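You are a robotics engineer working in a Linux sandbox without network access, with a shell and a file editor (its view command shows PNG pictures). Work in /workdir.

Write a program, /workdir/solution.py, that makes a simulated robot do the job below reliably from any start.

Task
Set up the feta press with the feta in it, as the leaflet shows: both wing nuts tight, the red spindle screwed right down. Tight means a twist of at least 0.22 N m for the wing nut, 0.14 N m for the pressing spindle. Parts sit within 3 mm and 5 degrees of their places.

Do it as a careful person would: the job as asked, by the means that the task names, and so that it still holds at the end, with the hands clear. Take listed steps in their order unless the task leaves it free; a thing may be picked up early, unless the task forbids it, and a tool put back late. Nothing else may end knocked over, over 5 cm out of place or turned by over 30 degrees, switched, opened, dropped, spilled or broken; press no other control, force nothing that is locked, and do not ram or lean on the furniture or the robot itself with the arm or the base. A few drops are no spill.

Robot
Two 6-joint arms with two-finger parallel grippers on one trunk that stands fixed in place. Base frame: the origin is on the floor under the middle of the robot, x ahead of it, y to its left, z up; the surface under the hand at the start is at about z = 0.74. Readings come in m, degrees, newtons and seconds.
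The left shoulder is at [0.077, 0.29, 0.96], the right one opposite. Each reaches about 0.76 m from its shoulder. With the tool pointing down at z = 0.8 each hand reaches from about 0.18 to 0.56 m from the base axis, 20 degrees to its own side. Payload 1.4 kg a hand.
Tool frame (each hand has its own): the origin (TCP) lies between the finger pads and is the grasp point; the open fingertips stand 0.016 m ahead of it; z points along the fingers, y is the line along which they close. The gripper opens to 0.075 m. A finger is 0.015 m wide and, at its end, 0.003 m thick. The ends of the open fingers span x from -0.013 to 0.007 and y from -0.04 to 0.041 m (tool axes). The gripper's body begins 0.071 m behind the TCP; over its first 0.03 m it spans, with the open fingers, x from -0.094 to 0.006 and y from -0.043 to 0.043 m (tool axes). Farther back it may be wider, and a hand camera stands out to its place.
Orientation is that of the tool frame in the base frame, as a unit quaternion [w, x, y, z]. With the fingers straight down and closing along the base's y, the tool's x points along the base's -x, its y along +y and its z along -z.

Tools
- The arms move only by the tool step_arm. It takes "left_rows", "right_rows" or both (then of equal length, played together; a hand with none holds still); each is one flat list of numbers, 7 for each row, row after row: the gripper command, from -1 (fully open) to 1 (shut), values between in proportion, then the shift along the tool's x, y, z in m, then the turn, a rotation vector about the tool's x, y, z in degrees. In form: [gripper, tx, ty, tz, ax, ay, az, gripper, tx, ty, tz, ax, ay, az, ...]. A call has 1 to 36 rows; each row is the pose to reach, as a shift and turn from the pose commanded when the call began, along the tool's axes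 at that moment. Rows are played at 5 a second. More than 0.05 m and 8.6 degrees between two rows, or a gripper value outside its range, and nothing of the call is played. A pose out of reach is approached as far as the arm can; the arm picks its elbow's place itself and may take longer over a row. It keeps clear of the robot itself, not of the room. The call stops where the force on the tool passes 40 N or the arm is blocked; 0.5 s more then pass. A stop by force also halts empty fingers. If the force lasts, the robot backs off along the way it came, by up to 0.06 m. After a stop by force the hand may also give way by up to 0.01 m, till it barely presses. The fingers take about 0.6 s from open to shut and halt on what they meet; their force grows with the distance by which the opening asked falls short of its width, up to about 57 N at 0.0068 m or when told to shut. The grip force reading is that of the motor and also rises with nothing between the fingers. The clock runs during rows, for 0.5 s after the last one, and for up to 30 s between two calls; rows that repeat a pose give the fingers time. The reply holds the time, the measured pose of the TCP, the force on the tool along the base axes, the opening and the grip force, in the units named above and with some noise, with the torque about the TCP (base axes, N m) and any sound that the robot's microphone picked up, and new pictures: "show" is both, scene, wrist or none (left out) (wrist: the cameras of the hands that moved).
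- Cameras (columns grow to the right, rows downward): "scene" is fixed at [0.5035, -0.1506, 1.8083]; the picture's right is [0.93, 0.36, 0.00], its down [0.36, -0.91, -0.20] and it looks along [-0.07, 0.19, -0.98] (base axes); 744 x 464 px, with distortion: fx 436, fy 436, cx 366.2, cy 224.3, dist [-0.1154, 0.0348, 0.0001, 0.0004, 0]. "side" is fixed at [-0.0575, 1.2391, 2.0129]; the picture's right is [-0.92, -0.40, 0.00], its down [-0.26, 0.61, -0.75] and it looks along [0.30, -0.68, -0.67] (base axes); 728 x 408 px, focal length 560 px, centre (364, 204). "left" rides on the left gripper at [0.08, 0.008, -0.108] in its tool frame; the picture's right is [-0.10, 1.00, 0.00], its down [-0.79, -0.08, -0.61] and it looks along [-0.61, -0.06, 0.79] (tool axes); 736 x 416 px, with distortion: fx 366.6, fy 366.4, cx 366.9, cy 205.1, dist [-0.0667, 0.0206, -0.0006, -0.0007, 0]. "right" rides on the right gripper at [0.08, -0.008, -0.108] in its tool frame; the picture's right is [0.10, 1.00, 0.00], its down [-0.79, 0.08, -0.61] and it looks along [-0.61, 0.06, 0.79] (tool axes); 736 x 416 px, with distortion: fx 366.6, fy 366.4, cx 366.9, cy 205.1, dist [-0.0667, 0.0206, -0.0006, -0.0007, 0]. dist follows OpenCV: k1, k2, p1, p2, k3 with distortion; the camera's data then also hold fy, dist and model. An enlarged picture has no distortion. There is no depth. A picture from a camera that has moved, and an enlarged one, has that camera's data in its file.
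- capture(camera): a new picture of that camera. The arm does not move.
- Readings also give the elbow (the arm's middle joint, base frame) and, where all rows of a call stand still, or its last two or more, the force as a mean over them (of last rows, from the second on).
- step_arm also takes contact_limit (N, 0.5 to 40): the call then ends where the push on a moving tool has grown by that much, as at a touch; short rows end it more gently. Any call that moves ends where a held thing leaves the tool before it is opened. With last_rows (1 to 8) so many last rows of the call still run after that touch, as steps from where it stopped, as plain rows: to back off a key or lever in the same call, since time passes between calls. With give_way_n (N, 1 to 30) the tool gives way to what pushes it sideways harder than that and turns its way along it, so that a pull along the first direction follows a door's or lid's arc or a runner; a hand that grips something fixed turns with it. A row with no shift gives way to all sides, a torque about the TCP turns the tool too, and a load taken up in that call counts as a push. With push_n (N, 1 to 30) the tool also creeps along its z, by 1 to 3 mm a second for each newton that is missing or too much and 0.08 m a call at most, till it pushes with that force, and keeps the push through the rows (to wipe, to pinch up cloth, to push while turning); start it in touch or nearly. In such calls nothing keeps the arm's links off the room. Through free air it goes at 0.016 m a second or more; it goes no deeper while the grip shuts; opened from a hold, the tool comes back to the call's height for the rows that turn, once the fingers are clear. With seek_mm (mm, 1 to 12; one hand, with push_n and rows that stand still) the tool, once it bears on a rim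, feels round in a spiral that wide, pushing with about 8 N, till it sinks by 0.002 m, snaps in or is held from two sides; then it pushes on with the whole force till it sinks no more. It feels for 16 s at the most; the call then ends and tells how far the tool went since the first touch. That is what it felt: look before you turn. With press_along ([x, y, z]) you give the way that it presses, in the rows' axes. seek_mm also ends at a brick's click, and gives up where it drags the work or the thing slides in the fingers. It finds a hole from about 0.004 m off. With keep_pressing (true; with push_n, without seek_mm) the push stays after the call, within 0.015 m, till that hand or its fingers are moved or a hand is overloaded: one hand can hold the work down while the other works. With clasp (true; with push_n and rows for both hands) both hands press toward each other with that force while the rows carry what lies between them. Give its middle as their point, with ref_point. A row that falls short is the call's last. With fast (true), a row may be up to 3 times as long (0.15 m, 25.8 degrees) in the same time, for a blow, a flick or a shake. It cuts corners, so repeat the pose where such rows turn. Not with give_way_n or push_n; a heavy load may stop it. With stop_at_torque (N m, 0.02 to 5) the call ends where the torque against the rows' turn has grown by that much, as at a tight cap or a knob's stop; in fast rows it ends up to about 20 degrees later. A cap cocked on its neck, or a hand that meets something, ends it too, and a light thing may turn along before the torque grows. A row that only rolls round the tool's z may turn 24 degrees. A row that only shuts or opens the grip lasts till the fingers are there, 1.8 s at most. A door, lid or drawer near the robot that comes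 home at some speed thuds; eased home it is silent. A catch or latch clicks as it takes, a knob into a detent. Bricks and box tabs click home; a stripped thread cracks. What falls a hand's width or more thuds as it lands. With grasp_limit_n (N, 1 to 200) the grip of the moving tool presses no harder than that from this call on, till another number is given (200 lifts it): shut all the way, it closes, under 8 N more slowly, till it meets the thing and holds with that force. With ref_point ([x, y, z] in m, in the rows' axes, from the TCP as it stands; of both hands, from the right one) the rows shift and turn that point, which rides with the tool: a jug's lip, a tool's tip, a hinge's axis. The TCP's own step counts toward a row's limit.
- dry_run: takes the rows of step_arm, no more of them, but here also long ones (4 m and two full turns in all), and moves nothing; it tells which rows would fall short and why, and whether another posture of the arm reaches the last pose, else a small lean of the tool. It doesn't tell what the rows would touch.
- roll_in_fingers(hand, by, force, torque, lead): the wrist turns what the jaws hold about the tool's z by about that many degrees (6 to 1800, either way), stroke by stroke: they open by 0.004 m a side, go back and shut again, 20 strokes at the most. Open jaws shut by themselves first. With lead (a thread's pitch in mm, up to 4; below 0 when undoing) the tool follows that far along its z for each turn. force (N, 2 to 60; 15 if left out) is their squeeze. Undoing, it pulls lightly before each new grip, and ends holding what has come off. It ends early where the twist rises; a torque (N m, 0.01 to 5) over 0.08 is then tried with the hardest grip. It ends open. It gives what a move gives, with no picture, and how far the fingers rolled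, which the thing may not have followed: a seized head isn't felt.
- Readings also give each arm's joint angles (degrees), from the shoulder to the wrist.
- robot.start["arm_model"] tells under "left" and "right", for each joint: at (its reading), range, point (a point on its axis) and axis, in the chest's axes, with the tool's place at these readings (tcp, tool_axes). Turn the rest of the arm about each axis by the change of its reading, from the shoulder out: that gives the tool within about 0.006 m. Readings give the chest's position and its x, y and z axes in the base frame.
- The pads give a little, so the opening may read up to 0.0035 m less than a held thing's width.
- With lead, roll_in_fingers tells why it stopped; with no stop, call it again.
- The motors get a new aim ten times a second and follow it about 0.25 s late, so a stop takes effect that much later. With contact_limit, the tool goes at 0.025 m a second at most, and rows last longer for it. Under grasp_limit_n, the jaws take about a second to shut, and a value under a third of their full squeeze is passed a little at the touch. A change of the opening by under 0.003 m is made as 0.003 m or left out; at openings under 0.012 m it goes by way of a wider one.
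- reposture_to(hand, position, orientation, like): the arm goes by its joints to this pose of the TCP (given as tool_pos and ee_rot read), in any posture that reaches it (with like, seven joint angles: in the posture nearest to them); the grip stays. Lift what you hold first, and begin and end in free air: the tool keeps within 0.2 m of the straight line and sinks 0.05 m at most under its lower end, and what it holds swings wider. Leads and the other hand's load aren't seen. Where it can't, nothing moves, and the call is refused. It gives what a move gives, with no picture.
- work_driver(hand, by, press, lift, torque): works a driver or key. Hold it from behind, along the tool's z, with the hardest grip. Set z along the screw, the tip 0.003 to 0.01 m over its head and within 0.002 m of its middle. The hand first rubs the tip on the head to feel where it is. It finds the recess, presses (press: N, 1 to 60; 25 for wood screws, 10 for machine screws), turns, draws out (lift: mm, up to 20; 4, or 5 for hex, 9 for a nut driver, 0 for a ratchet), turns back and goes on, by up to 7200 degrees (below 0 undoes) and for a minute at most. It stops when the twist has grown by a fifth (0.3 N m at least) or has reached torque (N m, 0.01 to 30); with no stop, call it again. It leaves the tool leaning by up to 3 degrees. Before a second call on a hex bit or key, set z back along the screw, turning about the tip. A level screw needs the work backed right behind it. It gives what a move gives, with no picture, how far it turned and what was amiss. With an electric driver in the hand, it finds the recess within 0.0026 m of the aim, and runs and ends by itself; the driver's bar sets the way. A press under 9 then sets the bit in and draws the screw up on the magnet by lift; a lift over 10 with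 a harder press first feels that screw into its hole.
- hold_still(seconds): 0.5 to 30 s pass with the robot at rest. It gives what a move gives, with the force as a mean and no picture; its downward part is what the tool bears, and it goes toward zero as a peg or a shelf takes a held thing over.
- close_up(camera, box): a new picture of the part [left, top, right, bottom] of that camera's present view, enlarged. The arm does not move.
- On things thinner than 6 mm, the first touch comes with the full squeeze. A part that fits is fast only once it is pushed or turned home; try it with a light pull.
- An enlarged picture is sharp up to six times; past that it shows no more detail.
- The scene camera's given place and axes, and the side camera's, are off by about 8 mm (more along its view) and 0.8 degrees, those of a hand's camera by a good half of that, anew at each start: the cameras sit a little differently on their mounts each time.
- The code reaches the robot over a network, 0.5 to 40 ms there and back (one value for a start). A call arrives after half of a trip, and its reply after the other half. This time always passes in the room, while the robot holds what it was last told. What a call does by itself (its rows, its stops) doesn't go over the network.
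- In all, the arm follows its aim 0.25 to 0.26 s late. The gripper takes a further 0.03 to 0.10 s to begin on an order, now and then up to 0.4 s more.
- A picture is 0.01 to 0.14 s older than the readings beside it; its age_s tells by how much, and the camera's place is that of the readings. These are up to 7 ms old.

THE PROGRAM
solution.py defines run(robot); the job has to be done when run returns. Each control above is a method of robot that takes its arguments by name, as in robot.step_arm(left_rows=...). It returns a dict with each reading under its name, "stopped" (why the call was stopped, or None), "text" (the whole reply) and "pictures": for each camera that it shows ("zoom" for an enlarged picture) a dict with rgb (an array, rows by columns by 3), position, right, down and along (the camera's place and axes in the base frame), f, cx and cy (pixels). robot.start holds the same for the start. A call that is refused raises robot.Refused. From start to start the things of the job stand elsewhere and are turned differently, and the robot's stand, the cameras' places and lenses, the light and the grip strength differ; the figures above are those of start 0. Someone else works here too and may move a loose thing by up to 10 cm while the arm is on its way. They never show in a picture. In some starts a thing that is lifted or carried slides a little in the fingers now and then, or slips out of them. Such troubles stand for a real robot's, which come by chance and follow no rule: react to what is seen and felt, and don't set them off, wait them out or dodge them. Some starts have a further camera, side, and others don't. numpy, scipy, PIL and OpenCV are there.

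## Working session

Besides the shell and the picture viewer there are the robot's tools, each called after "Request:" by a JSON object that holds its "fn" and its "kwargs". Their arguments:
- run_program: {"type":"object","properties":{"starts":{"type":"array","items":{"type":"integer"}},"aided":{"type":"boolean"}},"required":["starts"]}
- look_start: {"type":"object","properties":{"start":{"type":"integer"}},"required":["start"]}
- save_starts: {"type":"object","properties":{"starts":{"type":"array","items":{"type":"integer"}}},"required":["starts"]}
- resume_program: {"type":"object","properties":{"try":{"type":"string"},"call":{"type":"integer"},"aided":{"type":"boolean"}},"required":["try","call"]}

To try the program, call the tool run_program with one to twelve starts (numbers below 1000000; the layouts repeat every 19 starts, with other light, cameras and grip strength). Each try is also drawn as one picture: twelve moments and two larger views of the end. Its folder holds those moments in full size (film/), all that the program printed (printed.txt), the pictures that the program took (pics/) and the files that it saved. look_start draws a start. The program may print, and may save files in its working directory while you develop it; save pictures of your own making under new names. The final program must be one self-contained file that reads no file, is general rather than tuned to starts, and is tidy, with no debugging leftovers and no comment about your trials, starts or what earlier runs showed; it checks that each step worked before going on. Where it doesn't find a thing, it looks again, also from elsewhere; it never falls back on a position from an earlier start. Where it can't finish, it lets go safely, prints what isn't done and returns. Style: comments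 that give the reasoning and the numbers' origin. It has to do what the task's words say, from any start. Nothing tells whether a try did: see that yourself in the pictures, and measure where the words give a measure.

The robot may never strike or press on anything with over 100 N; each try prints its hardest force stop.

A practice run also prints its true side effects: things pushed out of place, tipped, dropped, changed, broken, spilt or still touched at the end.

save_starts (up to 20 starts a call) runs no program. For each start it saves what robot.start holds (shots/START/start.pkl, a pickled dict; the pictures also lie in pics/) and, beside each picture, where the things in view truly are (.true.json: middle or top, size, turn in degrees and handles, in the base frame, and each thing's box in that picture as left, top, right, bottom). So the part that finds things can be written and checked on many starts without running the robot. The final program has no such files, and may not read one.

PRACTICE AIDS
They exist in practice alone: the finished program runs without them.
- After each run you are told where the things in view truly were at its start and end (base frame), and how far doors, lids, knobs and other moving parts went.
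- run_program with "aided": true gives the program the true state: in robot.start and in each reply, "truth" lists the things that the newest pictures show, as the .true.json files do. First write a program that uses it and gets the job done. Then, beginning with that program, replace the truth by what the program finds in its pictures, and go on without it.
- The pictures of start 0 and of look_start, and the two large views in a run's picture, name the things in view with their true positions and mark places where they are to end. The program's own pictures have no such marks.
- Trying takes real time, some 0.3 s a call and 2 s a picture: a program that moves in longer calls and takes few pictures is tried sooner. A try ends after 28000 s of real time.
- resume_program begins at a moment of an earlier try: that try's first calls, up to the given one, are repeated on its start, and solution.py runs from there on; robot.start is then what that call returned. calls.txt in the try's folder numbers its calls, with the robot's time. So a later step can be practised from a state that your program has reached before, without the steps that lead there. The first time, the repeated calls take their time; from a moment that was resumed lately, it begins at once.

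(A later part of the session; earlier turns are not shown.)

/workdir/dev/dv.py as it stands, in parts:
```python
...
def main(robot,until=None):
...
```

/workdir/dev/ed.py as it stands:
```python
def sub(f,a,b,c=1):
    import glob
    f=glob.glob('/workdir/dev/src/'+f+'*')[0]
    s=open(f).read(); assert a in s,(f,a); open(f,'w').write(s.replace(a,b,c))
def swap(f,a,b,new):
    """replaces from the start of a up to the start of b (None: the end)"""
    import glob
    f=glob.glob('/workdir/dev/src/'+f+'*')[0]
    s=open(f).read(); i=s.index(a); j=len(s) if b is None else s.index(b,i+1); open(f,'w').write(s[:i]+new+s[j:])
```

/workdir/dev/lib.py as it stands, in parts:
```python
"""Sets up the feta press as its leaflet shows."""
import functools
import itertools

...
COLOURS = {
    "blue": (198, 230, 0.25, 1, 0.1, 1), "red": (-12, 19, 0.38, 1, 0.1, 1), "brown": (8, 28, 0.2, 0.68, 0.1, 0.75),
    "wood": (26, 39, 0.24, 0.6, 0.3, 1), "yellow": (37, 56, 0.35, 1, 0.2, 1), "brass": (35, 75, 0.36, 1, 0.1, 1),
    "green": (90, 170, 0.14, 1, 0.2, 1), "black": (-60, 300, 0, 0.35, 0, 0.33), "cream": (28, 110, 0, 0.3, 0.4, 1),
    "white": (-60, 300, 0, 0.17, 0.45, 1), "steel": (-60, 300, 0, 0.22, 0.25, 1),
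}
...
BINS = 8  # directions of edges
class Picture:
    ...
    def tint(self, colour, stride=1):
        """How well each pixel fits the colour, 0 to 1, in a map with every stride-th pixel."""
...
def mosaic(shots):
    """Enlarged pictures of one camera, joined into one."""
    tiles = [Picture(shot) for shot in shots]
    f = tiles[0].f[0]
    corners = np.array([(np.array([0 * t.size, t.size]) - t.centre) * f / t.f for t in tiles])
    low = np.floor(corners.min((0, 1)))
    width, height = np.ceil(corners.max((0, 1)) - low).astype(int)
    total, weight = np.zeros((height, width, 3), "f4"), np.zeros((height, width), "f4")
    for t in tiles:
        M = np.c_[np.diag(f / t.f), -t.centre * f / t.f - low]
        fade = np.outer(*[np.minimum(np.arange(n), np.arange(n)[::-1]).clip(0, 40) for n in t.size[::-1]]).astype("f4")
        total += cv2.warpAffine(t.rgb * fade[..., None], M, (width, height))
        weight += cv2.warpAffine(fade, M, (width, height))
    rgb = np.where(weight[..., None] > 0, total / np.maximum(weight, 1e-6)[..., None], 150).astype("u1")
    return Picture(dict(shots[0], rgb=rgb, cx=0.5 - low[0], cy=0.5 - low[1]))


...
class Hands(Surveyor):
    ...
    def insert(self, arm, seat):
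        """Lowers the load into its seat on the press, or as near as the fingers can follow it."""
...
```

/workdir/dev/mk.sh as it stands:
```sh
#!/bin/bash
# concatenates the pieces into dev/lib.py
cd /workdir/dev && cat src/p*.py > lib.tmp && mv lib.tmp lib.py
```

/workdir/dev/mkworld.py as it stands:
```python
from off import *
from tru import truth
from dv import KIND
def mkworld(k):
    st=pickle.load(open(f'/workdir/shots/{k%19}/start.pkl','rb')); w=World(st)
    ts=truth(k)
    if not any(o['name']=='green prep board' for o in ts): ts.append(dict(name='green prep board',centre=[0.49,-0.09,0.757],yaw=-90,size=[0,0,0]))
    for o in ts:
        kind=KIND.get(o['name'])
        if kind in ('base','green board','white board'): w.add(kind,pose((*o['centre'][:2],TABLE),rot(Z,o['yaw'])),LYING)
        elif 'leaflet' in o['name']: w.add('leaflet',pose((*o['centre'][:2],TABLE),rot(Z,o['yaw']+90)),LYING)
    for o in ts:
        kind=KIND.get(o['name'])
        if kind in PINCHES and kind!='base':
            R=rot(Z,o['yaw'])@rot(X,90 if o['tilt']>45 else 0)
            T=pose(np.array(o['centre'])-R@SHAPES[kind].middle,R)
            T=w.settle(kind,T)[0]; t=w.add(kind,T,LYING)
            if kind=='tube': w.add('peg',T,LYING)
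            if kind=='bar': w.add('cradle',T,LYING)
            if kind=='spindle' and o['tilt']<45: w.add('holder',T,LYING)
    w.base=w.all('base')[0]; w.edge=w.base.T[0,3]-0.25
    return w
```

```bash
cd /workdir; cat dev/src/p80*.py dev/src/p85*.py dev/src/p90*.py
```

```text
# --------------------------------------------------------------------------------------
# Taking and putting
# --------------------------------------------------------------------------------------
def in_fingers(arm, thing, mm, degrees):
    """A covariance of nudges of a thing, given about the TCP and along the tool's axes."""
    A = about(thing.T[:3, 3] - arm.T[:3, 3]) @ turned(arm.T[:3, :3])
    return A @ spread(mm, degrees) @ A.T


def misfit(thing, seat):
    """How far a thing lies from its seat: sideways, upward, and in degrees."""
    d = gap(seat.T, thing.T)
    turn = angle_between(seat.T[:3, 2], thing.T[:3, 2]) if thing.kind == "tube" else np.linalg.norm(d[3:]) / DEG
    return np.linalg.norm(d[:2]), d[2], turn


def stray(thing, T):
    """How far the worst of a thing's corners lies beside where it would be at T."""
    return np.linalg.norm((apply(thing.T, thing.shape.points) - apply(T, thing.shape.points))[:, :2], axis=1).max()


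def sits(thing, seat):
    aside, above, turn = misfit(thing, seat)
    return aside < seat.within and above < 2.5 * MM and turn < 4


def on_thread(thing):
    """Whether this is a nut that stands on a rod, or the spindle in its bush."""
    if thing.kind not in THREADS or getattr(thing.parent, "kind", None) != "base":
        return False
    x, y, z = thing.local[:3, 3]
    return np.hypot(abs(x) - ROD_X * (thing.kind == "nut"), y) < 3 * MM and z < THREADS[thing.kind].mouth + MM and thing.local[2, 2] > 0.99


# Where a part doesn't go in as aimed, it is tried once more, and then a little to each side.
ASIDES = np.vstack([0 * Z, 0 * Z, ring(1.8 * MM, 0, n=4)])
# Each of these has up to 2.5 mm of play on the one below; left to chance, that would add up to too much.
CENTRED = ("tray", "drain", "mould")


class Hands(Surveyor):
    def look_at(self, arm, thing, *slacks, picture=None):
        """Measures the thing with the arm's camera, enlarged if it is small in the picture."""
        picture = picture or self.snap(arm)
        self.get_bearings(arm, picture, thing)
        seen = self.measure(thing, picture, arm.camera, *slacks)
        points = apply(thing.T, thing.shape.points)
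        if seen is not None and (np.ptp(picture.project(apply(inv(arm.camera.T), points)), axis=0) < 0.45 * picture.size).all():
            seen = self.measure(thing, self.enlarged(picture, arm.camera, points), arm.camera, *([] if seen else slacks)) or seen
        return seen

    def inspect(self, thing):
        """A close look, from the hand on its side."""
        arm = self.world.arms["left" if thing.T[1, 3] > 0 else "right"]
        self.travel(arm, self.viewpoint(arm, apply(thing.T, thing.shape.middle), 0.24))
        if not self.look_at(arm, thing, spread(2, 2), PUSHED + spread(4, 5)):
            raise Lost(thing)

    def approach(self, arm, thing, grasp, width):
        """Brings the open fingers round the thing, looking again as they get near."""
        def tool(back):
            return moved(thing.T @ grasp, back=back)

        def room(by):
            return way_in(Relief(self.world, self.world.group(thing)), tool(0)[None], opened(width, by))[0]

        def look():
            picture = self.snap(arm)
            if base in (thing, thing.parent):
                self.check_press(picture, arm.camera, thing if thing.parent else None)
            slacks = (STILL, SCREWED) if on_thread(thing) else (NUDGED, PUSHED + spread(0, 4))
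            if thing is not base and not self.look_at(arm, thing, *slacks, picture=picture):
                raise Lost(thing)
            if room(NARROW) > 3 * MM or leeway(arm.aim(tool(0))) < -2:
                raise Trouble(f"the {thing.kind} lies otherwise than planned")

        base, above = self.world.base, moved(tool(BACK_OFF), up=35 * MM)
        self.travel(arm, moved(above, up=max(Relief(self.world).gripper_lack(above[None], arm.width)[0], 0)))
        look()
        self.jaws(arm, opened(width, NARROW if room(WIDE) > 0 else WIDE), grasp_limit_n=200)  # a limit would slow them
        self.steer(arm, tool(25 * MM), 1.5 * MM)
        look()
        self.steer(arm, tool(20 * MM))
        if self.feel(arm, tool(0), 5) and np.linalg.norm(gap(arm.T, tool(0))[:3]) > 2.5 * MM:
            self.move(arm, tool(BACK_OFF))
            raise Trouble(f"the fingers met something on their way to the {thing.kind}")
        self.steer(arm, tool(0))

    def grip(self, arm, thing, width, force):
        """The pads give, so the opening may read 3.5 mm less than the width."""
        self.jaws(arm, 0, grasp_limit_n=force)
        if not max(width - 5 * MM, 0.4 * MM) < arm.width < width + 3 * MM:
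            self.let_go(arm, width)
            raise Trouble(f"the fingers missed the {thing.kind}")

    def take(self, arm, thing, grasp, width):
        thing.tried.append(grasp)
        self.approach(arm, thing, grasp, width)
        if thing.kind == "nut" and thing.T[2, 2] < 0.5:  # it has rolled onto a wing, which only tips on the ground can catch
            self.feel(arm, moved(arm.T, up=-7 * MM), 3)
        self.grip(arm, thing, width, SQUEEZE.get(thing.kind, 30))
        # The pads have centred the thing and set it square between them.
        off = gap(np.eye(4), inv(arm.T) @ thing.T @ grasp) * [1, 0, 1, 0, 1, 0]
        self.world.reset(thing, arm.T @ nudge(np.eye(4), off) @ inv(grasp), in_fingers(arm, thing, (0.8, 0.5, 0.8), (1, 1.5, 1)), arm)
        arm.held, arm.pinch = thing, arm.width
        self.move(arm, moved(arm.T, up=LIFT))
        self.check_hold(arm)

    def check_hold(self, arm, picture=None):
        """Measures how the load sits in the fingers, where it may have slid or turned."""
        thing = arm.held
        firm, slid = in_fingers(arm, thing, 0.3, 0.4), in_fingers(arm, thing, (4, 1, 4), (8 if thing.kind == "nut" else 3, 12, 3))
        if not self.look_at(arm, thing, firm, slid, picture=picture):
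            raise Lost(thing, "isn't in the fingers as it was")

    def let_go(self, arm, width):
        """Opens the jaws no wider than needed, and backs off."""
        arm.held = None
        self.jaws(arm, opened(width, NARROW))
        self.move(arm, moved(arm.T, back=BACK_OFF))

    def lower(self, arm, by, limit):
        """Straight down by so much, or to a touch; tells whether it touched."""
        return self.move(arm, moved(arm.T, up=-by), contact_limit=limit)

    def seek(self, arm):
        """Feels round for the way down, for a load that bears on a rim."""
        self.play(arm, [arm.read] * 2, push_n=4, seek_mm=4, press_along=[float(v) for v in -arm.read[2, :3]])

    def hover(self, arm, seat):
        """Carries the load to just above where it enters its seat."""
        def tool(up):
            return moved(seat.T @ inv(arm.held.local), up=up)

        self.travel(arm, self.lookout(arm, tool(seat.clear)) if seat.on else tool(seat.clear))
        self.check_aim(arm, seat)
        if min(leeway(arm.aim(tool(up))) for up in (0, seat.entry + HOVER)) < -2:
            raise Trouble(f"the place of the {arm.held.kind} is out of reach")
        if np.linalg.norm(gap(arm.T, tool(0))[:2]) > 8 * MM:
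            self.travel(arm, tool(seat.clear))
            self.check_aim(arm, seat)
        if np.linalg.norm(gap(arm.T, tool(0))[:2]) > 12 * MM:
            raise Trouble(f"the place of the {arm.held.kind} isn't to be reached from above")

    def check_aim(self, arm, seat):
        picture = self.snap(arm)
        if seat.on:
            self.check_press(picture, arm.camera)
        self.check_hold(arm, picture)

    def line_up(self, arm, seat, up, aside=0 * Z):
        """Steers and looks till the load is seen to hang true, so high above its seat. The readings alone
        won't do: after each move the hand is up to 2 mm from where they say."""
        for k in range(4):
            self.steer(arm, shifted(seat.T @ inv(arm.held.local), aside + up * Z), 0.5 * MM)
            self.check_aim(arm, seat)
            if stray(arm.held, shifted(seat.T, aside)) < (1 + k / 4) * MM:
                break

    def drop_height(self, arm, seat):
        """How far above its seat the load has to be let go, for the fingers to have room."""
        tool = seat.T @ inv(arm.held.local)
        return np.clip(way_in(Relief(self.world), tool[None], opened(arm.pinch, NARROW))[0], 0, seat.fall)

    def set_down(self, arm, seat):
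        """Puts the load on the table."""
        fall = self.drop_height(arm, seat)
        self.steer(arm, moved(seat.T @ inv(arm.held.local), up=fall + 4 * MM), 2 * MM)
        self.lower(arm, misfit(arm.held, seat)[1] - max(fall, 0.5 * MM), 3)

    def insert(self, arm, seat):
        """Lowers the load into its seat on the press, or as near as the fingers can follow it."""
        world, thing, fall = self.world, arm.held, self.drop_height(arm, seat)
        soft, beyond = thing.kind == "feta", 0 if fall else 1.5 * MM

        def above():
            return misfit(thing, seat)[1]

        def on_rim():
            return abs(above() - seat.entry) < 3.5 * MM

        for aside in ASIDES:
            self.line_up(arm, seat, seat.entry + HOVER, aside)
            self.lower(arm, above() - fall + beyond, 3 if soft else 4)
            if on_rim() and not soft and thing.kind not in CENTRED:  # those would give way in the fingers, or drag the press
                self.seek(arm)
            if above() - fall > 2.5 * MM and not on_rim():  # friction, in the guides or in the joints
                self.lower(arm, above() - fall + beyond, 4 if soft else 8)
            if thing.kind in CENTRED:
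                for rider in world.all(*CENTRED):
                    if rider.parent is world.base:
                        world.loosen(rider, spread((0.7, 0.7, 0), (0, 0, 0.4)))
                self.check_aim(arm, seat)
            if above() - fall < 2.5 * MM and (thing.kind not in CENTRED or misfit(thing, seat)[2] < 3):
                break
            if above() < seat.entry - 6 * MM and thing.kind not in CENTRED:  # it found the way in, but jammed: next time straight from there
                world.loosen(world.base, spread((1.5, 1.5, 0), (0, 0, 0.3)))
                world.tie(thing, seat.on, seat.T, spread((0.6, 0.6, 1000), 90))
            self.move(arm, moved(arm.T, up=max(seat.entry + 2 * HOVER - above(), HOVER)))
            self.check_aim(arm, seat)
        else:
            raise Trouble(f"the {thing.kind} doesn't go down into its place")
        if thing.kind in CENTRED and stray(thing, seat.T) > 1.2 * MM:
            self.move(arm, moved(arm.T, up=2.5 * MM))
            self.line_up(arm, seat, fall + 1.5 * MM)

    def release(self, arm, seat):
        """Lets go, and looks where the load has come to rest."""
        world, thing = self.world, arm.held
        ends = shifted(seat.ends if seat.on is None else seat.T, gap(seat.T, thing.T)[:3] * [1, 1, 0] * (seat.on is None))
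        if seat.on:
            world.reset(thing, ends, spread((1, 1, 0.5), (0.4, 0.4, 1)), world.base)
        else:
            world.attach(thing, None, spread((1.5, 1.5, 1), (1, 1, 3)))
            thing.local = ends
        self.let_go(arm, arm.pinch)
        picture = self.snap(arm)
        if seat.on:
            self.check_press(picture, arm.camera, thing)
        if self.look_at(arm, thing, STILL, spread(6, 14 if thing.kind == "nut" else 6), picture=picture) is False:  # a nut may roll
            raise Lost(thing, "isn't where it was put")
        thing.tried.pop()

    def fetch(self, thing, seats):
        """Brings a thing above one of the seats, with new grips on the way if need be. Returns the arm and that seat."""
        known = []
        for _ in range(10):
            leg = next_leg(self.world, thing, seats, known)
            if leg is None and not isinstance(thing.parent, Arm):
                self.inspect(thing)
                leg = next_leg(self.world, thing, seats)
            if leg is None:
                raise Trouble(f"there is no way to bring the {thing.kind} to its place")
            arm, grasp, width, seat = leg
            known = [] if seat in seats or arm.held else [seat]
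            if not arm.held:
                self.take(arm, thing, grasp, width)
                continue
            self.hover(arm, seat)
            if seat in seats:
                return arm, seat
            self.set_down(arm, seat)
            self.release(arm, seat)
        raise Trouble(f"no grip on the {thing.kind} would do")

    def shed(self, arm):
        """Sets down whatever is in the fingers on a free place, feeling for the table."""
        thing = arm.held
        self.call("hold_still", seconds=2)  # after a slip, the fingers take their time to shut
        if arm.width > max(0.3 * arm.pinch, MM):
            arm.pinch = 0.0
            seats = free_seats(self.world, Relief(self.world), thing.kind, [arm.T[:3, 3]], 100)
            costs = [strain(arm, (seat.T @ inv(thing.local))[None], 60 * MM)[0] for seat in seats]
            if np.isfinite(costs).any():
                self.travel(arm, moved(seats[np.argmin(costs)].T @ inv(thing.local), up=60 * MM))
            self.feel(arm, moved(arm.T, up=TABLE - arm.T[2, 3]), 4)
        self.world.attach(thing, None, STILL)
        thing.local = shifted(thing.T, Relief(self.world, [thing]).lack(apply(thing.T, thing.shape.cloud), 0) * Z)  # as if fallen straight down
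        self.let_go(arm, OPEN)


# --------------------------------------------------------------------------------------
# Screwing
# --------------------------------------------------------------------------------------
class Thread:
    """In mm: pitch; the height on the base at which the part meets its thread, and at which it is down;
    the height and width of the pinch on it. first, period: the turns (degrees) of the fingers round it
    at which they fit. torque: where to stop (N m). slant: the most that the tool may lean as it is set on."""

    def __init__(self, pitch, mouth, home, pinch, width, first, period, torque, slant):
        self.pitch, self.mouth, self.home, self.width = np.array([pitch, mouth, home, width]) * MM
        self.torque, self.slant = torque, slant
        # The wrist lies 44 mm beside the fingers. Leaning towards the camera brings it over the thread, which saves reach.
        turns = [rot(Z, yaw) @ DOWN @ rot(Y, -lean) for yaw in range(first, first + 360, period) for lean in (0, 8, 16)]
        self.grasps = np.array([pose(pinch * MM * Z - 11 * MM * R[:, 2], R) for R in turns])


# The torques are half as much again as asked for, and short of the 0.55 N m that turn the whole press.
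# A nut's hub creeps in the pads till a wing bears on a finger, 16 degrees on; half of that is given ahead.
THREADS = {"nut": Thread(1.25, 134, 124.8, 9.5, 17, -8, 180, 0.33, 35), "spindle": Thread(4, 124.8, 104, 56, 42.3, 0, 60, 0.22, 62)}
CLEAR_OF_WINGS = 0.06  # the opening for turning back round a nut (42 mm) or the knob (47 mm)
NOTCH = 6  # degrees a row; the torque stop acts 0.25 s late, by when this adds 0.1 N m


def screwed(centre, degrees, sink=0.0):
    """A clockwise turn, as seen from above, about the vertical through centre."""
    return pose(centre - sink * Z, rot(Z, -degrees)) @ pose(-centre)


def arcs(arm, centre, tools, margin=4):
    """By how many degrees the arm can screw on from each tool pose; below zero, it can't get there."""
    free = leeway(arm.aims(np.array([screwed(centre, NOTCH * k) @ tools for k in range(35)]))) > margin
    return NOTCH * (np.cumprod(free, 0).sum(0) - 1)


class Fitter(Hauler):
    def turn(self, arm, centre, T, angles, pitch=0.0, **options):
        """Leads the tool through T, screwed on by each of the angles."""
        readings = [forward(arm.hand, arm.aim(screwed(centre, a, pitch * a / 360) @ T))[0] for a in angles]
        return self.play(arm, readings + readings[-1:], **options)

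    def stroke(self, arm, thing, side, **options):
        """Screws the held part on as far as the arm goes, and lets go of it. Tells whether it has met the torque."""
        world, thread = self.world, THREADS[thing.kind]
        centre = apply(world.base.T, np.array([side * ROD_X, 0, thread.mouth]))
        angles = np.arange(NOTCH, max(arcs(arm, centre, arm.T[None], margin=0)[0], NOTCH) + 1, NOTCH)
        clear = Relief(world).gripper_lack(np.array([screwed(centre, a) @ arm.T for a in angles]), CLEAR_OF_WINGS) < MARGINS[0]
        stopped = self.turn(arm, centre, arm.T, angles[:max(np.cumprod(clear).sum(), 1)], thread.pitch, **options)
        on_base = inv(world.base.T) @ thing.T
        world.reset(thing, world.base.T @ pose((side * ROD_X, 0, on_base[2, 3]), rot(Z, yaw_of(on_base))), spread((0.2, 0.2, 1), (0.3, 0.3, 4)), world.base)
        world.loosen(world.base, NUDGED)
        arm.held = None
        self.jaws(arm, CLEAR_OF_WINGS)
        return "torque" in (stopped or "")

    def start_thread(self, thing, side):
        """Sets the part on its thread and gives it a first turn under a light push."""
        thread, relief = THREADS[thing.kind], Relief(self.world, [thing])

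        def suits(arm, seat, grasps):
            arc = np.zeros(len(grasps))
            upright = -grasps[:, 2, 2] > np.cos(thread.slant * DEG)
            arc[upright] = arcs(arm, seat.T[:3, 3], seat.T @ grasps[upright])
            for a in (35, 70):
                k = np.flatnonzero(arc >= 70)
                arc[k] *= relief.gripper_lack(screwed(seat.T[:3, 3], a) @ seat.T @ grasps[k], CLEAR_OF_WINGS) < 0
            return np.where(arc >= 70, (np.maximum(180 - arc, 0) / 90) ** 2, np.inf)

        seats = [Seat(self.world.base, pose((side * ROD_X, 0, thread.mouth), rot(Z, yaw)), suits=suits) for yaw in range(0, 360, 15)]
        arm, seat = self.fetch(thing, seats)

        def entered():  # the thread's tapered start takes it in by 2.5 mm
            return misfit(thing, seat)[1] < -1.3 * MM

        for aside in ASIDES:
            self.line_up(arm, seat, HOVER, aside)
            self.feel(arm, moved(arm.T, up=-misfit(thing, seat)[1] - 11 * MM), 4)
            if not entered():
                self.seek(arm)
            self.check_aim(arm, seat)
            if entered():
                break
            self.move(arm, moved(arm.T, up=HOVER))
        else:
            raise Trouble(f"the {thing.kind} doesn't find its thread")
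        self.world.tie(thing, self.world.base, seat.T, spread((1, 1, 1000), 90))
        self.stroke(arm, thing, side, push_n=3)
        self.move(arm, moved(arm.T, back=BACK_OFF))

    def next_grip(self, thing, busy):
        """The arm and grasp that allow the longest stroke; the busy arm and an upright tool are preferred."""
        thread = THREADS[thing.kind]
        tools = thing.T @ thread.grasps
        clear = Relief(self.world, [thing]).gripper_lack(tools, CLEAR_OF_WINGS) < MARGINS[0]
        arc = np.array([arcs(arm, thing.T[:3, 3], tools) for arm in self.arms]) * clear
        worth = np.minimum(arc, 190) - 500 * (1 + thread.grasps[:, 2, 2]) + 60 * np.array([[arm is busy] for arm in self.arms])
        arm, k = np.unravel_index(np.where(arc >= 2 * NOTCH, worth, -np.inf).argmax(), arc.shape)
        if arc[arm, k] < 2 * NOTCH:
            raise Trouble(f"the {thing.kind} is out of reach for turning")
        return self.arms[arm], thread.grasps[k]

    def screw_down(self, thing, side):
        """Turns the part stroke by stroke, till it has met the torque in two strokes running."""
        thread, busy, stops = THREADS[thing.kind], None, 0
        for _ in range(int((thread.mouth - thread.home) / thread.pitch * 3) + 8):
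            arm, grasp = self.next_grip(thing, busy)
            if arm is busy:
                T = thing.T @ grasp
                back = wrap(yaw_of(T[:, 1:]) - yaw_of(arm.T[:, 1:]) - 100) + 100
                self.turn(arm, thing.T[:3, 3], T, [*np.linspace(back, 0, int(abs(back) / 15) + 2), 0, 0], fast=True)  # and time to settle
                self.find_in_place(arm, thing)
                self.steer(arm, thing.T @ grasp)
            else:
                if busy:
                    self.move(busy, moved(busy.T, back=BACK_OFF))
                self.approach(arm, thing, grasp, CLEAR_OF_WINGS - WIDE)
            busy, height = arm, thing.local[2, 3]
            self.grip(arm, thing, thread.width, 60)
            self.world.attach(thing, arm, STILL)
            push = {"push_n": 3} if height > thread.mouth - 4.5 * MM else {}  # the thread may not have caught yet
            stops = stops + 1 if self.stroke(arm, thing, side, stop_at_torque=thread.torque, **push) else 0
            if stops == 2:
                break
        self.move(arm, moved(arm.T, back=BACK_OFF))
        self.find_in_place(arm, thing)
        high = thing.local[2, 3] - thread.home
        if stops < 2 or high > 2.5 * MM:
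            raise Trouble(f"the {thing.kind} is {high / MM:.0f} mm from down and {'stuck' if stops else 'not tight'}")

    def find_in_place(self, arm, thing):
        """Measures a part on its thread, which may not have followed the fingers all the way."""
        picture = self.snap(arm)
        self.check_press(picture, arm.camera, thing)
        if not self.look_at(arm, thing, STILL, SCREWED, picture=picture):
            raise Lost(thing, "isn't on its thread")


# --------------------------------------------------------------------------------------
# The job
# --------------------------------------------------------------------------------------
# In the leaflet's order. For each kind, in mm: what guides it, its height on that, how far above that
# its guides begin, from how high it may be let go, and how far off the base's middle it may end.
STACK = {"tray": ("base", 25, 5.7, 2, 2.3), "drain": ("base", 28, 14.6, 5, 2), "mould": ("base", 34, 21.5, 2, 2),
         "feta": ("mould", 0, 55, 32, 4), "plate": ("mould", 40.3, 14.7, 2, 3), "tube": ("base", 25, 109, 10, 3), "bar": ("base", 111, 23, 3, 3)}


STEPS_OF_LEAFLET = [("tray", 0), ("drain", 0), ("mould", 0), ("feta", 0), ("plate", 0), ("tube", 1), ("tube", -1), ("bar", 0),
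                    ("nut", 1), ("nut", -1), ("spindle", 0)]  # with the side, for what goes on a rod


class Job(Fitter):
    def __init__(self, robot):
        super().__init__(robot)
        self.undone, self.loose = list(STEPS_OF_LEAFLET), []

    def seats_for(self, thing, side):
        guide, *sizes = STACK[thing.kind]
        height, entry, fall, within = np.array(sizes) * MM
        return [Seat(self.world.all(guide)[0], pose((side * ROD_X, 0, height), rot(Z, yaw)), entry, fall, within)
                for yaw in range(0, 360, 30 if side else 180)]

    def stack(self, thing, side):
        seats = self.seats_for(thing, side)
        if not (thing.parent is self.world.base and any(sits(thing, seat) for seat in seats)):
            arm, seat = self.fetch(thing, seats)
            self.insert(arm, seat)
            self.release(arm, seat)
            if not sits(thing, seat):
                aside, above, turn = misfit(thing, seat)
                raise Trouble(f"the {thing.kind} sits {aside / MM:.1f} mm aside, {above / MM:.1f} mm high and {turn:.1f} degrees askew")

    def mount(self, thing, side):
        if thing not in self.world.things:
            self.find_again(thing)
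        self.bring_within_reach()
        if thing.kind in STACK:
            return self.stack(thing, side)
        if not on_thread(thing):
            self.start_thread(thing, side)
        self.screw_down(thing, side)

    def over_press(self, thing):
        """Whether this is a part that is believed to be on the base."""
        at = apply(inv(self.world.base.T) @ thing.T, thing.shape.middle)
        return thing in self.loose and thing in self.world.things and (np.abs(at[:2]) < self.world.base.shape.points.max(0)[:2]).all()

    def find_on_press(self, thing):
        """Looks from two sides whether the thing is about where it was believed to be on the press."""
        arm = min((arm for arm in self.arms if not arm.held), key=lambda arm: np.linalg.norm(HIP[arm.hand] - self.world.base.T[:3, 3]))
        if thing.parent is not self.world.base:
            self.world.attach(thing, self.world.base, STILL)
        return any(self.look_at(arm, thing, spread(1, 2), spread(10, 12), picture=self.look_over_press(arm, roll)) for roll in (-60, 60))

    def recover(self, trouble, again):
        """again: whether the last try has failed too; then a load is put down, to be taken anew."""
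        lost = getattr(trouble, "thing", None)
        for arm in self.arms:
            if arm.held and (arm.held is lost or again):
                self.shed(arm)
        if isinstance(trouble, Blocked):
            self.take_stock()
        if lost and not (self.over_press(lost) and self.find_on_press(lost)):
            self.find_again(lost)

    def persist(self, step, *arguments, tries=15):
        """Runs a step till it works, putting right between the tries what can be put right."""
        trouble = None
        for k in range(tries):
            try:
                if trouble:
                    self.recover(trouble, k % 3 == 0)
                return step(*arguments)
            except Trouble as error:
                trouble = error
        raise trouble

    def prepare(self):
        self.loose = [thing for thing in self.persist(self.survey, tries=2) if thing is not self.world.base]
        for arm in self.arms:
            self.persist(self.calibrate, arm)
        for spindle in self.world.all("spindle"):
            if not self.world.all("holder"):  # it may stand in the fingers' way
                self.persist(self.look_for, Thing(self.world, "holder", spindle.T, LYING), spindle.T[:3, 3])

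    def assemble(self):
        while self.undone:
            kind, side = self.undone[0]
            thing = max((t for t in self.loose if t.kind == kind), key=lambda t: t in self.world.things)
            self.persist(self.mount, thing, side)
            self.loose.remove(thing)
            self.undone.pop(0)

    def stand_clear(self):
        for arm in self.arms:
            if arm.held:
                self.shed(arm)
        for arm in self.arms:
            self.park(arm)


def run(robot):
    job = Job(robot)
    try:
        job.prepare()
        job.assemble()
        print("The press is set up.")
    except Trouble as trouble:
        print(f"Stopped, since {trouble}. Not done: {', '.join(kind for kind, _ in job.undone)}.")
    try:
        job.persist(job.stand_clear, tries=3)
    except Trouble as trouble:
        print(f"The hands may not be clear, since {trouble}.")
```

```bash
cd /workdir/dev; export PYTHONPATH=.:$PYTHONPATH; cat t_plan.py | head -70; cat > ../solution.py <<'EOF'
import sys; sys.path.insert(0,'/workdir/dev')
import dv
def run(robot): dv.main(robot)
EOF
cp ../solution.py stub.py; (timeout 280 python3 t_plan.py "[1]" "[0,3,9]" > /tmp/a.txt 2>&1 & timeout 280 python3 t_plan.py "[1]" "[6,10,16]" > /tmp/b.txt 2>&1; wait); cat /tmp/a.txt /tmp/b.txt | cut -c1-400
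```

```text
"""offline: plans of all legs on all layouts"""
import sys,time
from mkworld import *
import lib
class Got(Exception): pass
def seats_of(J,thing,side):
    if thing.kind in STACK: return J.seats_for(thing,side)
    def fetch(t,seats): raise Got(seats)
    J.fetch=fetch
    try: Fitter.start_thread(J,thing,side)
    except Got as g: return g.args[0]
def shake(w,t,rng):
    rel=Relief(w,[t])
    for _ in range(50):
        d=rng.normal(size=2); d=np.r_[d/np.linalg.norm(d)*rng.uniform(0.02,0.1),0]; c=apply(t.T,t.shape.middle)
        T=pose(c+d,rot(Z,rng.uniform(-30,30)))@pose(-c)@t.T
        T=w.settle(t.kind,T)[0]
        if t.kind=='nut' and T[2,2]<.5 and rng.random()<.5: T=T@pose(R=rot(Z,rng.choice([-16,16])))
        if rel.lack(apply(T,t.shape.cloud),0)<4*MM and Relief(w,[t]+w.all('green board','white board')).lack(apply(T,t.shape.cloud),1)<0.0: t.local=T; return
def one(k,seed=0):
    w=mkworld(k); rng=np.random.default_rng(seed*100+k)
    J=Job.__new__(Job); J.world=w; J.arms=list(w.arms.values())
    for a in J.arms: a.errors[:6]+=rng.normal(size=6)*np.array([.7,.7,.7,2.5,1.5,2.5])*DEG*bool(seed); a.errors[12:15]+=rng.normal(size=3)*.006*bool(seed)
    out=[]; t0=time.time()
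    for _ in range(4):
      if stretch(*flat(w.base.T))>FULL_REACH:
        w.base.local=plan_drag(w)[3][-1]; out.append('drag%.3f'%stretch(*flat(w.base.T)))
    loose=[t for t in w.things if t.kind in PINCHES and t is not w.base]
    for kind,side in STEPS_OF_LEAFLET:
        c=[t for t in loose if t.kind==kind]
        if not c: out.append(kind+':absent'); continue
        thing=c[0]; loose.remove(thing)
        if seed and kind not in('bar','tube') and not(kind=='spindle' and thing.T[2,2]>.5): shake(w,thing,rng)
        seats=seats_of(J,thing,side); known=[]; s=''
        for n in range(10):
            leg=next_leg(w,thing,seats,known)
            if leg is None: s+='!NOWAY'; break
            arm,grasp,width,seat=leg; known=[] if seat in seats or arm.held else [seat]
            if not arm.held:
                arm.T=thing.T@grasp; arm.width=width; thing.parent=arm; thing.local=inv(grasp); arm.held=thing; s+=arm.hand[0]; continue
            arm.held=None
            if seat in seats: s+='%.0f'%angle_between((seat.T@grasp)[:3,2],-Z); break
            thing.parent=None; thing.local=seat.ends
        else: s+='!LOOP'
        for a in J.arms: a.held=None
        thing.parent=w.base; thing.local=inv(w.base.T)@(seat.T if '!' not in s else seats[0].T)
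        if kind in THREADS: thing.local[2,3]=THREADS[kind].home
        out.append(kind[:3]+':'+s)
    print(k,seed,' '.join(out),'%.0fs'%(time.time()-t0),flush=True)
if __name__=='__main__':
    for seed in eval(sys.argv[1]):
        for k in eval(sys.argv[2]): one(k,seed)
0 1 drag0.448 tra:ll15 dra:l0 mou:l0 fet:rl0 pla:r30 tub:l0 tub:l15 bar:rl0 nut:rl0 nut:rl8 spi:r30 72s
3 1 tra:l15 dra:l0 mou:l15 fet:l15 pla:l0 tub:l30 tub:l30 bar:rl15 nut:ll15 nut:rl8 spi:r45 32s
9 1 drag0.455 tra:!NOWAY dra:l0 mou:l0 fet:l30 pla:l30 tub:l15 tub:l30 bar:rl15 nut:rl15 nut:ll0 spi:r60 41s
6 1 drag0.446 tra:ll15 dra:l0 mou:l0 fet:rl0 pla:l0 tub:l0 tub:l30 bar:rl15 nut:!NOWAY nut:rl15 spi:r45 78s
10 1 drag0.447 tra:l15 dra:l0 mou:l0 fet:r15 pla:r0 tub:l15 tub:l0 bar:r12 nut:rrl8 nut:rr0 spi:rl60 50s
16 1 drag0.434 tra:ll15 dra:l0 mou:l0 fet:rl15 pla:l0 tub:l15 tub:l15 bar:rl15 nut:rl15 nut:l22 spi:rl60 50s
```

```bash
cd /workdir; cat dev/src/p30*.py
```

```text
# --------------------------------------------------------------------------------------
# Pictures, and fitting a shape's pose to the edges and colours in one
# --------------------------------------------------------------------------------------
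# Ranges of hue (degrees), saturation and brightness, wide enough for any of the cameras' casts.
COLOURS = {
    "blue": (198, 230, 0.25, 1, 0.1, 1), "red": (-12, 19, 0.38, 1, 0.1, 1), "brown": (8, 28, 0.2, 0.68, 0.1, 0.75),
    "wood": (26, 39, 0.24, 0.6, 0.3, 1), "yellow": (37, 56, 0.35, 1, 0.2, 1), "brass": (35, 75, 0.36, 1, 0.1, 1),
    "green": (90, 170, 0.14, 1, 0.2, 1), "black": (-60, 300, 0, 0.35, 0, 0.33), "cream": (28, 110, 0, 0.3, 0.4, 1),
    "white": (-60, 300, 0, 0.17, 0.45, 1), "steel": (-60, 300, 0, 0.22, 0.25, 1),
}
PALE = ("cream", "white", "steel")  # the table has these colours too, so they don't mark an outline
BINS = 8  # directions of edges


class Picture:
    def __init__(self, shot):
        self.rgb = shot["rgb"]
        self.told = pose(shot["position"], Rotation.from_matrix(np.c_[shot["right"], shot["down"], shot["along"]]).as_matrix())
        self.f = np.array([shot["f"], shot.get("fy", shot["f"])])
        self.centre = np.array([shot["cx"], shot["cy"]]) - 0.5  # counted from the first pixel's middle
        self.dist = shot.get("dist")
        self.size = np.array(self.rgb.shape[1::-1])
        self.fine = cv2.GaussianBlur(self.rgb.astype("f4"), (0, 0), 0.8)
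        self._maps = {}

    def project(self, points):
        """Pixels of points given in the camera's axes."""
        x = points[..., :2] / np.maximum(points[..., 2:], 1e-3)
        if self.dist is not None:
            r2 = np.minimum(x[..., :1] ** 2 + x[..., 1:] ** 2, 2.5)
            x = x * (1 + r2 * (self.dist[0] + r2 * self.dist[1])).astype(x.dtype)
        return x * self.f.astype(x.dtype) + self.centre.astype(x.dtype)

    def shows(self, points, border=4):
        u = self.project(points)
        return (points[..., 2] > 0.03) & (u > border).all(-1) & (u < self.size - 1 - border).all(-1)

    def tint(self, colour, stride=1):
        """How well each pixel fits the colour, 0 to 1, in a map with every stride-th pixel."""
        if (colour, stride) not in self._maps:
            if stride > 1:
                fit = cv2.GaussianBlur(self.tint(colour), (0, 0), stride / 1.5)[::stride, ::stride]
            else:
                if "hsv" not in self._maps:
                    hue, sat, val = cv2.split(cv2.cvtColor(self.fine / 255, cv2.COLOR_RGB2HSV))
                    self._maps["hsv"] = np.where(hue > 300, hue - 360, hue), sat, val
                limits = np.reshape(COLOURS[colour], (3, 2)).tolist()
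                beyond = [np.maximum(low - v, v - high) / soft for v, (low, high), soft in zip(self._maps["hsv"], limits, (4, 0.08, 0.08))]
                fit = np.clip(1 - np.maximum.reduce(beyond), 0, 1)
            self._maps[colour, stride] = np.ascontiguousarray(fit)
        return self._maps[colour, stride]

    def edges(self, stride):
        """For each direction, how clear an edge lies within about a stride of each stride-th pixel."""
        if stride not in self._maps:
            if 0 not in self._maps:
                gx, gy = cv2.Sobel(self.fine, -1, 1, 0, scale=1 / 8), cv2.Sobel(self.fine, -1, 0, 1, scale=1 / 8)
                xx, yy, xy = (cv2.blur(cv2.transform(a * b, np.ones((1, 3))), (3, 3)) for a, b in [(gx, gx), (gy, gy), (gx, gy)])
                power = np.hypot(xx - yy, 2 * xy) + 1e-6
                clear, cos, sin = power / (power + 12), (xx - yy) / power, 2 * xy / power
                self._maps[0] = [clear * np.clip((cos * float(np.cos(a)) + sin * float(np.sin(a)) - 0.55) / 0.35, 0, 1)
                                 for a in np.arange(BINS) * 2 * np.pi / BINS]
            reach = np.ones((stride // 2 * 2 + 1,) * 2, "u1")
            self._maps[stride] = np.array([cv2.GaussianBlur(cv2.dilate(m, reach)[::stride, ::stride], (0, 0), 0.8) for m in self._maps[0]])
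        return self._maps[stride]


class Sight:
    """What a camera at C would see of a shape at T. blockers: (shape, pose, margin) of what may hide it."""

    def __init__(self, picture, C, shape, T, blockers=()):
        self.picture, self.C, self.shape = picture, C, shape
        eye = apply(inv(T), C[:3, 3])
        towards = unit(eye - shape.at)
        facing1, facing2 = np.sum(towards * shape.n1, 1), np.sum(towards * shape.n2, 1)
        outline = (facing1 > 0) != (facing2 > 0)
        edge = np.flatnonzero(outline | shape.sharp & (facing1 > 0.05) & (facing2 > 0.05))
        skin = np.flatnonzero((np.sum(unit(eye - shape.skin) * shape.skin_normal, 1) > 0.3) & shape.skin_tinted)
        skin = skin[::len(skin) // 150 + 1]
        points = np.vstack([shape.at[edge], shape.skin[skin]])
        seen = ~shape.hides(eye, points, -0.15 * MM)
        whole = seen[:len(edge)].sum()
        seen &= picture.shows(apply(inv(C) @ T, points))
        # What a thing rests on must not hide its foot, so the rays end a little short.
        short = apply(T, points + 4 * MM * unit(eye - points))
        for other, at, margin in blockers:
            back = inv(at)
            seen[seen] = ~other.hides(apply(back, C[:3, 3]), apply(back, short[seen]), margin)
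        self.edge, self.skin = edge[seen[:len(edge)]], skin[seen[len(edge):]]
        self.outline = outline[self.edge] & (np.array(shape.colours, object)[shape.piece[self.edge]] == shape.colour)
        self.share = len(self.edge) / max(whole, 1)
        if len(self.edge):
            self.place(T)

    def place(self, T):
        """Pixels and outward normals of the edge samples, and how a nudge of T moves them."""
        self.T, shape, C, i = T, self.shape, self.C, self.edge
        points = apply(inv(C) @ T, shape.at[i])
        self.pixels = self.picture.project(points)
        slide = (self.picture.project(points[:, None] + 1e-5 * C[:3, :3]) - self.pixels[:, None]) / 1e-5
        arms = shape.at[i] @ T[:3, :3].T
        self.moves = np.concatenate([slide, np.cross(arms[:, :, None], slide, axis=1)], 1)
        along = unit(np.einsum("nk,nkj->nj", shape.along[i] @ T[:3, :3].T, slide))
        normals = np.c_[-along[:, 1], along[:, 0]]
        out = np.einsum("nk,nkj,nj->n", (shape.n1[i] + shape.n2[i]) @ T[:3, :3].T, slide, normals)
        self.normals = normals * np.where(out < 0, -1, 1)[:, None]

    def rate(self, nudges, stride, most=120):
        """A quick score, about 0 to 1, for each of many nudges of the pose."""
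        picture, shape, T = self.picture, self.shape, self.T
        k = np.arange(0, len(self.edge), len(self.edge) // most + 1)
        skin = self.skin[::len(self.skin) // (most // 3) + 1]
        local = np.vstack([shape.at[self.edge[k]], shape.skin[skin]]).astype("f4")
        turns = self.C[:3, :3].T @ Rotation.from_rotvec(nudges[:, 3:]).as_matrix() @ T[:3, :3]
        shifts = (T[:3, 3] + nudges[:, :3] - self.C[:3, 3]) @ self.C[:3, :3]
        u = picture.project(local @ turns.transpose(0, 2, 1).astype("f4") + shifts[:, None].astype("f4")) / stride
        edges = picture.edges(stride)
        height, width = edges.shape[1:]

        def index(v):
            v = (v + 0.5).astype("i4")
            return np.clip(v[..., 1], 0, height - 1) * width + np.clip(v[..., 0], 0, width - 1)

        normals = self.normals[k]
        bins = np.round(np.arctan2(normals[:, 1], normals[:, 0]) / np.pi * BINS).astype("i4") % BINS
        score = edges.take(index(u[:, :len(k)]) + bins * (height * width)).mean(1)
        tint = picture.tint(shape.colour, stride)
        if len(skin):
            score += 0.5 * tint.take(index(u[:, len(k):])).mean(1)
        rim = np.flatnonzero(self.outline[k])
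        if len(rim) and shape.colour not in PALE:
            score -= 0.3 * tint.take(index(u[:, rim] + (1 + 2 / stride) * normals[rim].astype("f4"))).mean(1)
        return score / 1.5

    def peaks(self, reach):
        """The clearest edges within reach pixels across each sample: their offsets and their weights."""
        steps = np.arange(-reach - 2, reach + 3)
        along = self.normals[:, ::-1] * [1, -1]

        def read(image, offsets, aside=0.0):
            where = (self.pixels + aside * along)[:, None] + offsets[..., None] * self.normals[:, None]
            return cv2.remap(image, where.astype("f4"), None, cv2.INTER_LINEAR, borderMode=cv2.BORDER_REPLICATE)

        profile = sum(read(self.picture.fine, steps, aside) for aside in (-1.5, 0, 1.5)) / 3
        slope = np.linalg.norm(profile[:, 2:] - profile[:, :-2], axis=2) / 2
        before, at, after = slope[:, :-2], slope[:, 1:-1], slope[:, 2:]
        offsets = steps[2:-2] + np.clip(0.5 * (before - after) / np.minimum(before - 2 * at + after, -1e-6), -1, 1)
        weights = np.where((at > before) & (at >= after), at ** 2 / (at ** 2 + 12), 0)
        if self.shape.colour not in PALE:  # an outline has the thing's colour on its inner side
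            inside = read(self.picture.tint(self.shape.colour), offsets - 2)
            weights = weights * np.where(self.outline[:, None], 0.35 + 0.65 * inside, 1)
        return offsets, weights

    def tinted(self):
        """The share of the visible surface that has the thing's colour."""
        if not len(self.skin):
            return 1.0
        u = self.picture.project(apply(inv(self.C) @ self.T, self.shape.skin[self.skin]))
        u = np.clip(np.round(u).astype(int), 0, self.picture.size - 1)
        return float(self.picture.tint(self.shape.colour)[u[:, 1], u[:, 0]].mean())


def match(offsets, weights, spread):
    """For each sample, the offset of the edge that probably is its own, and how probably it has one."""
    w = weights * np.exp(-0.5 * np.minimum((offsets / spread) ** 2, 50))
    w = w / (w.sum(1, keepdims=True) + 0.15)
    sure = w.sum(1)
    return (w * offsets).sum(1) / (sure + 1e-9), sure


def search(sight, cov, keep=3):
    """The few best-scoring nudges within the covariance: random trials that close in on their best."""
    rng = np.random.default_rng(0)
    root = np.linalg.cholesky(cov)
    moves = np.einsum("nkj,kl->njl", sight.moves, root).reshape(-1, 6)
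    power, axes = np.linalg.eigh(moves.T @ moves / len(sight.edge))
    pixels, root = np.sqrt(np.maximum(power, 1e-6)), root @ axes  # pixels per sigma along each axis
    if pixels.max() < 1.5:
        return np.zeros((1, 6))
    stride = 2 ** int(np.clip(np.round(np.log2(pixels.max() / 4)), 1, 4))
    trials = rng.normal(size=(2500, 6)) * 1.4 * np.minimum(pixels / stride, 1)
    while True:
        score = sight.rate(trials @ root.T, stride) - 0.004 * np.sum(trials ** 2, 1)
        best = []
        for _ in range(keep if stride <= 2 else 8):
            best.append(trials[score.argmax()])
            score[np.linalg.norm((trials - best[-1]) * pixels, axis=1) < 2 * stride] = -9
        best = np.array(best)
        if stride <= 2:
            break
        trials = np.repeat(best, 200, 0) + rng.normal(size=(1600, 6)) * np.minimum(0.5 * stride / pixels, 0.7)
        stride //= 2
    for spread in (1.5, 0.8):
        trials = best[:, None] + rng.normal(size=(keep, 200, 6)) * np.minimum(spread / pixels, 0.6)
        score = sight.rate(trials.reshape(-1, 6) @ root.T, 2).reshape(keep, -1) - 0.004 * np.sum(trials ** 2, 2)
        best = trials[np.arange(keep), score.argmax(1)]
    return best[score.max(1) > score.max() - 0.08] @ root.T


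class Fit:
    """The pose near T, within the covariance of nudges, at which a shape best fits a picture."""

    def __init__(self, picture, C, shape, T, cov, blockers=()):
        self.T, self.score, self.support, self.tint, self.sight = T, -9.0, 0.0, 0.0, Sight(picture, C, shape, T, blockers)
        self.in_view = len(self.sight.edge) >= 20 and self.sight.share > 0.1
        if not self.in_view:
            return
        prior = np.linalg.inv(cov)
        for d in search(self.sight, cov):
            for spreads in [(3, 2), (1.5, 1), (1, 0.8)]:
                sight = Sight(picture, C, shape, nudge(T, d), blockers)
                if len(sight.edge) < 15:
                    break
                offsets, weights = sight.peaks(int(2 * spreads[0]) + 1)
                J, step = np.einsum("nkj,nj->nk", sight.moves, sight.normals), np.zeros(6)
                # Samples less than 8 pixels apart share their errors.
                scale = np.median(np.linalg.norm(sight.moves[:, :3], axis=(1, 2))) / np.sqrt(2)  # pixels per metre
                worth = min(1.0, scale * shape.step / 8)
                for spread in np.repeat(spreads, 3):
                    miss, sure = match(offsets - (J @ step)[:, None], weights, spread)
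                    w = sure * worth / spread ** 2
                    info = J.T @ (J * w[:, None])
                    step = step + np.linalg.solve(info + prior, J.T @ (w * miss) - prior @ (d + step))
                d = gap(T, nudge(sight.T, step))
            else:
                sight.place(nudge(T, d))
                support, tint, surprise = float(sure.mean()), sight.tinted(), float(d @ prior @ d)
                score = support + 0.4 * tint - 0.003 * surprise
                if score > self.score:
                    self.T, self.sight, self.score, self.support, self.tint = sight.T, sight, score, support, tint
                    # Shading and the shape's own errors don't average out: a fit is worth about 14
                    # independent samples, each good to 0.4 pixels and 0.25 mm.
                    trust = min(1.0, 14 / (worth * sure.sum() + 1e-9)) * spread ** 2 / (0.4 ** 2 + (0.25 * MM * scale) ** 2)
                    self.info, self.pull = trust * info, trust * (info + prior) @ d
```

```bash
cd /workdir/dev; export PYTHONPATH=.:$PYTHONPATH; cat src/p00*.py | head -30; cat > /tmp/e.py <<'EOF'
from ed import *
swap('p30','        self.fine = cv2.GaussianBlur','    def project','''        self._maps = {}

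    @functools.cached_property
    def fine(self):
        return cv2.GaussianBlur(self.rgb.astype("f4"), (0, 0), 0.8)

''')
swap('p30','    def tint(','class Sight','''    def tint(self, colour, stride=1):
        """How well each pixel fits the colour, 0 to 1, in a map with every stride-th pixel."""
        if self._colour != colour:  # only one colour's maps are kept, to save memory
            fit, limits = np.ones(self.size[::-1], "f4"), np.reshape(COLOURS[colour], (3, 2)).tolist()
            for v, (low, high), soft in zip(self.hsv, limits, (4, 0.08, 0.08)):
                np.minimum(fit, 1 - np.maximum(low - v, v - high) / soft, out=fit)
            self._colour, self._tints = colour, {1: np.maximum(fit, 0, out=fit)}
        if stride not in self._tints:
            self._tints[stride] = cv2.GaussianBlur(self._tints[1], (0, 0), stride / 1.5)[::stride, ::stride].copy()
        return self._tints[stride]

    def edges(self, stride):
        """For each direction, how clear an edge lies within about a stride of each stride-th pixel."""
        if stride not in self._edges:
            reach = np.ones((stride // 2 * 2 + 1,) * 2, "u1")
            self._edges[stride] = np.array([cv2.GaussianBlur(cv2.dilate(m, reach)[::stride, ::stride] / np.float32(255), (0, 0), 0.8)
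                                            for m in self.slopes])
        return self._edges[stride]


''')
sub('p30','        self._maps = {}\n','        self._colour, self._tints, self._edges = None, {}, {}\n')
sub('p30','''    def project(''','''    @functools.cached_property
    def hsv(self):
        hue, sat, val = cv2.split(cv2.cvtColor(self.fine, cv2.COLOR_RGB2HSV))
        return np.where(hue > 300, hue - 360, hue), sat, val / 255

    @functools.cached_property
    def slopes(self):
        """For each direction, how clear an edge lies at each pixel, 0 to 255."""
        tensor = np.zeros((2, *self.size[::-1]), "f4")  # the gradient at twice its angle, so that both signs add up
        for channel in range(3):
            gx, gy = cv2.Sobel(self.fine[..., channel], -1, 1, 0, scale=1 / 8), cv2.Sobel(self.fine[..., channel], -1, 0, 1, scale=1 / 8)
            tensor[0] += cv2.blur(gx * gx - gy * gy, (3, 3))
            tensor[1] += cv2.blur(2 * gx * gy, (3, 3))
        power = np.hypot(*tensor) + 1e-6
        tensor /= power
        clear = 255 * power / (power + 12)
        return [(clear * np.clip((tensor[0] * float(np.cos(a)) + tensor[1] * float(np.sin(a)) - 0.55) / 0.35, 0, 1)).astype("u1")
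                for a in np.arange(BINS) * 2 * np.pi / BINS]

    def project(''')
sub('p00','import itertools','import functools\nimport itertools')
sub('p50','''    rgb = np.where(weight[..., None] > 0, total / np.maximum(weight, 1e-6)[..., None], 150).astype("u1")
    return Picture(dict(shots[0], rgb=rgb,''','''    total[weight == 0], weight[weight == 0] = 150, 1  # grey where no tile reaches
    total /= weight[..., None]
    return Picture(dict(shots[0], rgb=total.astype("u1"),''')
EOF
python3 /tmp/e.py; ./mk.sh; grep -n "_maps" src/*.py *.py | grep -v "^lib.py" | head; python3 /tmp/rss.py; python3 -c "
import lib,resource; print(resource.getrusage(0).ru_maxrss/1024)"
```

```text
"""Sets up the feta press as its leaflet shows."""
import functools
import itertools

import cv2
import numpy as np
from scipy.spatial import ConvexHull
from scipy.spatial.transform import Rotation

MM = 0.001
DEG = np.pi / 180
HANDS = ("left", "right")
X, Y, Z = np.eye(3)


# --------------------------------------------------------------------------------------
# Poses
# --------------------------------------------------------------------------------------
def rot(axis, degrees):
    return Rotation.from_rotvec(np.asarray(axis, float) * degrees * DEG).as_matrix()


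def pose(p=(0, 0, 0), R=None):
    T = np.eye(4)
    T[:3, 3] = p
    if R is not None:
        T[:3, :3] = R
    return T


032_start28 9 miss ['bar 13'] n 19 holder [array([-70., -40.,  12.])] lying boards 2 17s
305.21875 ['VmRSS:\t  312664 kB\n']
99.546875
```

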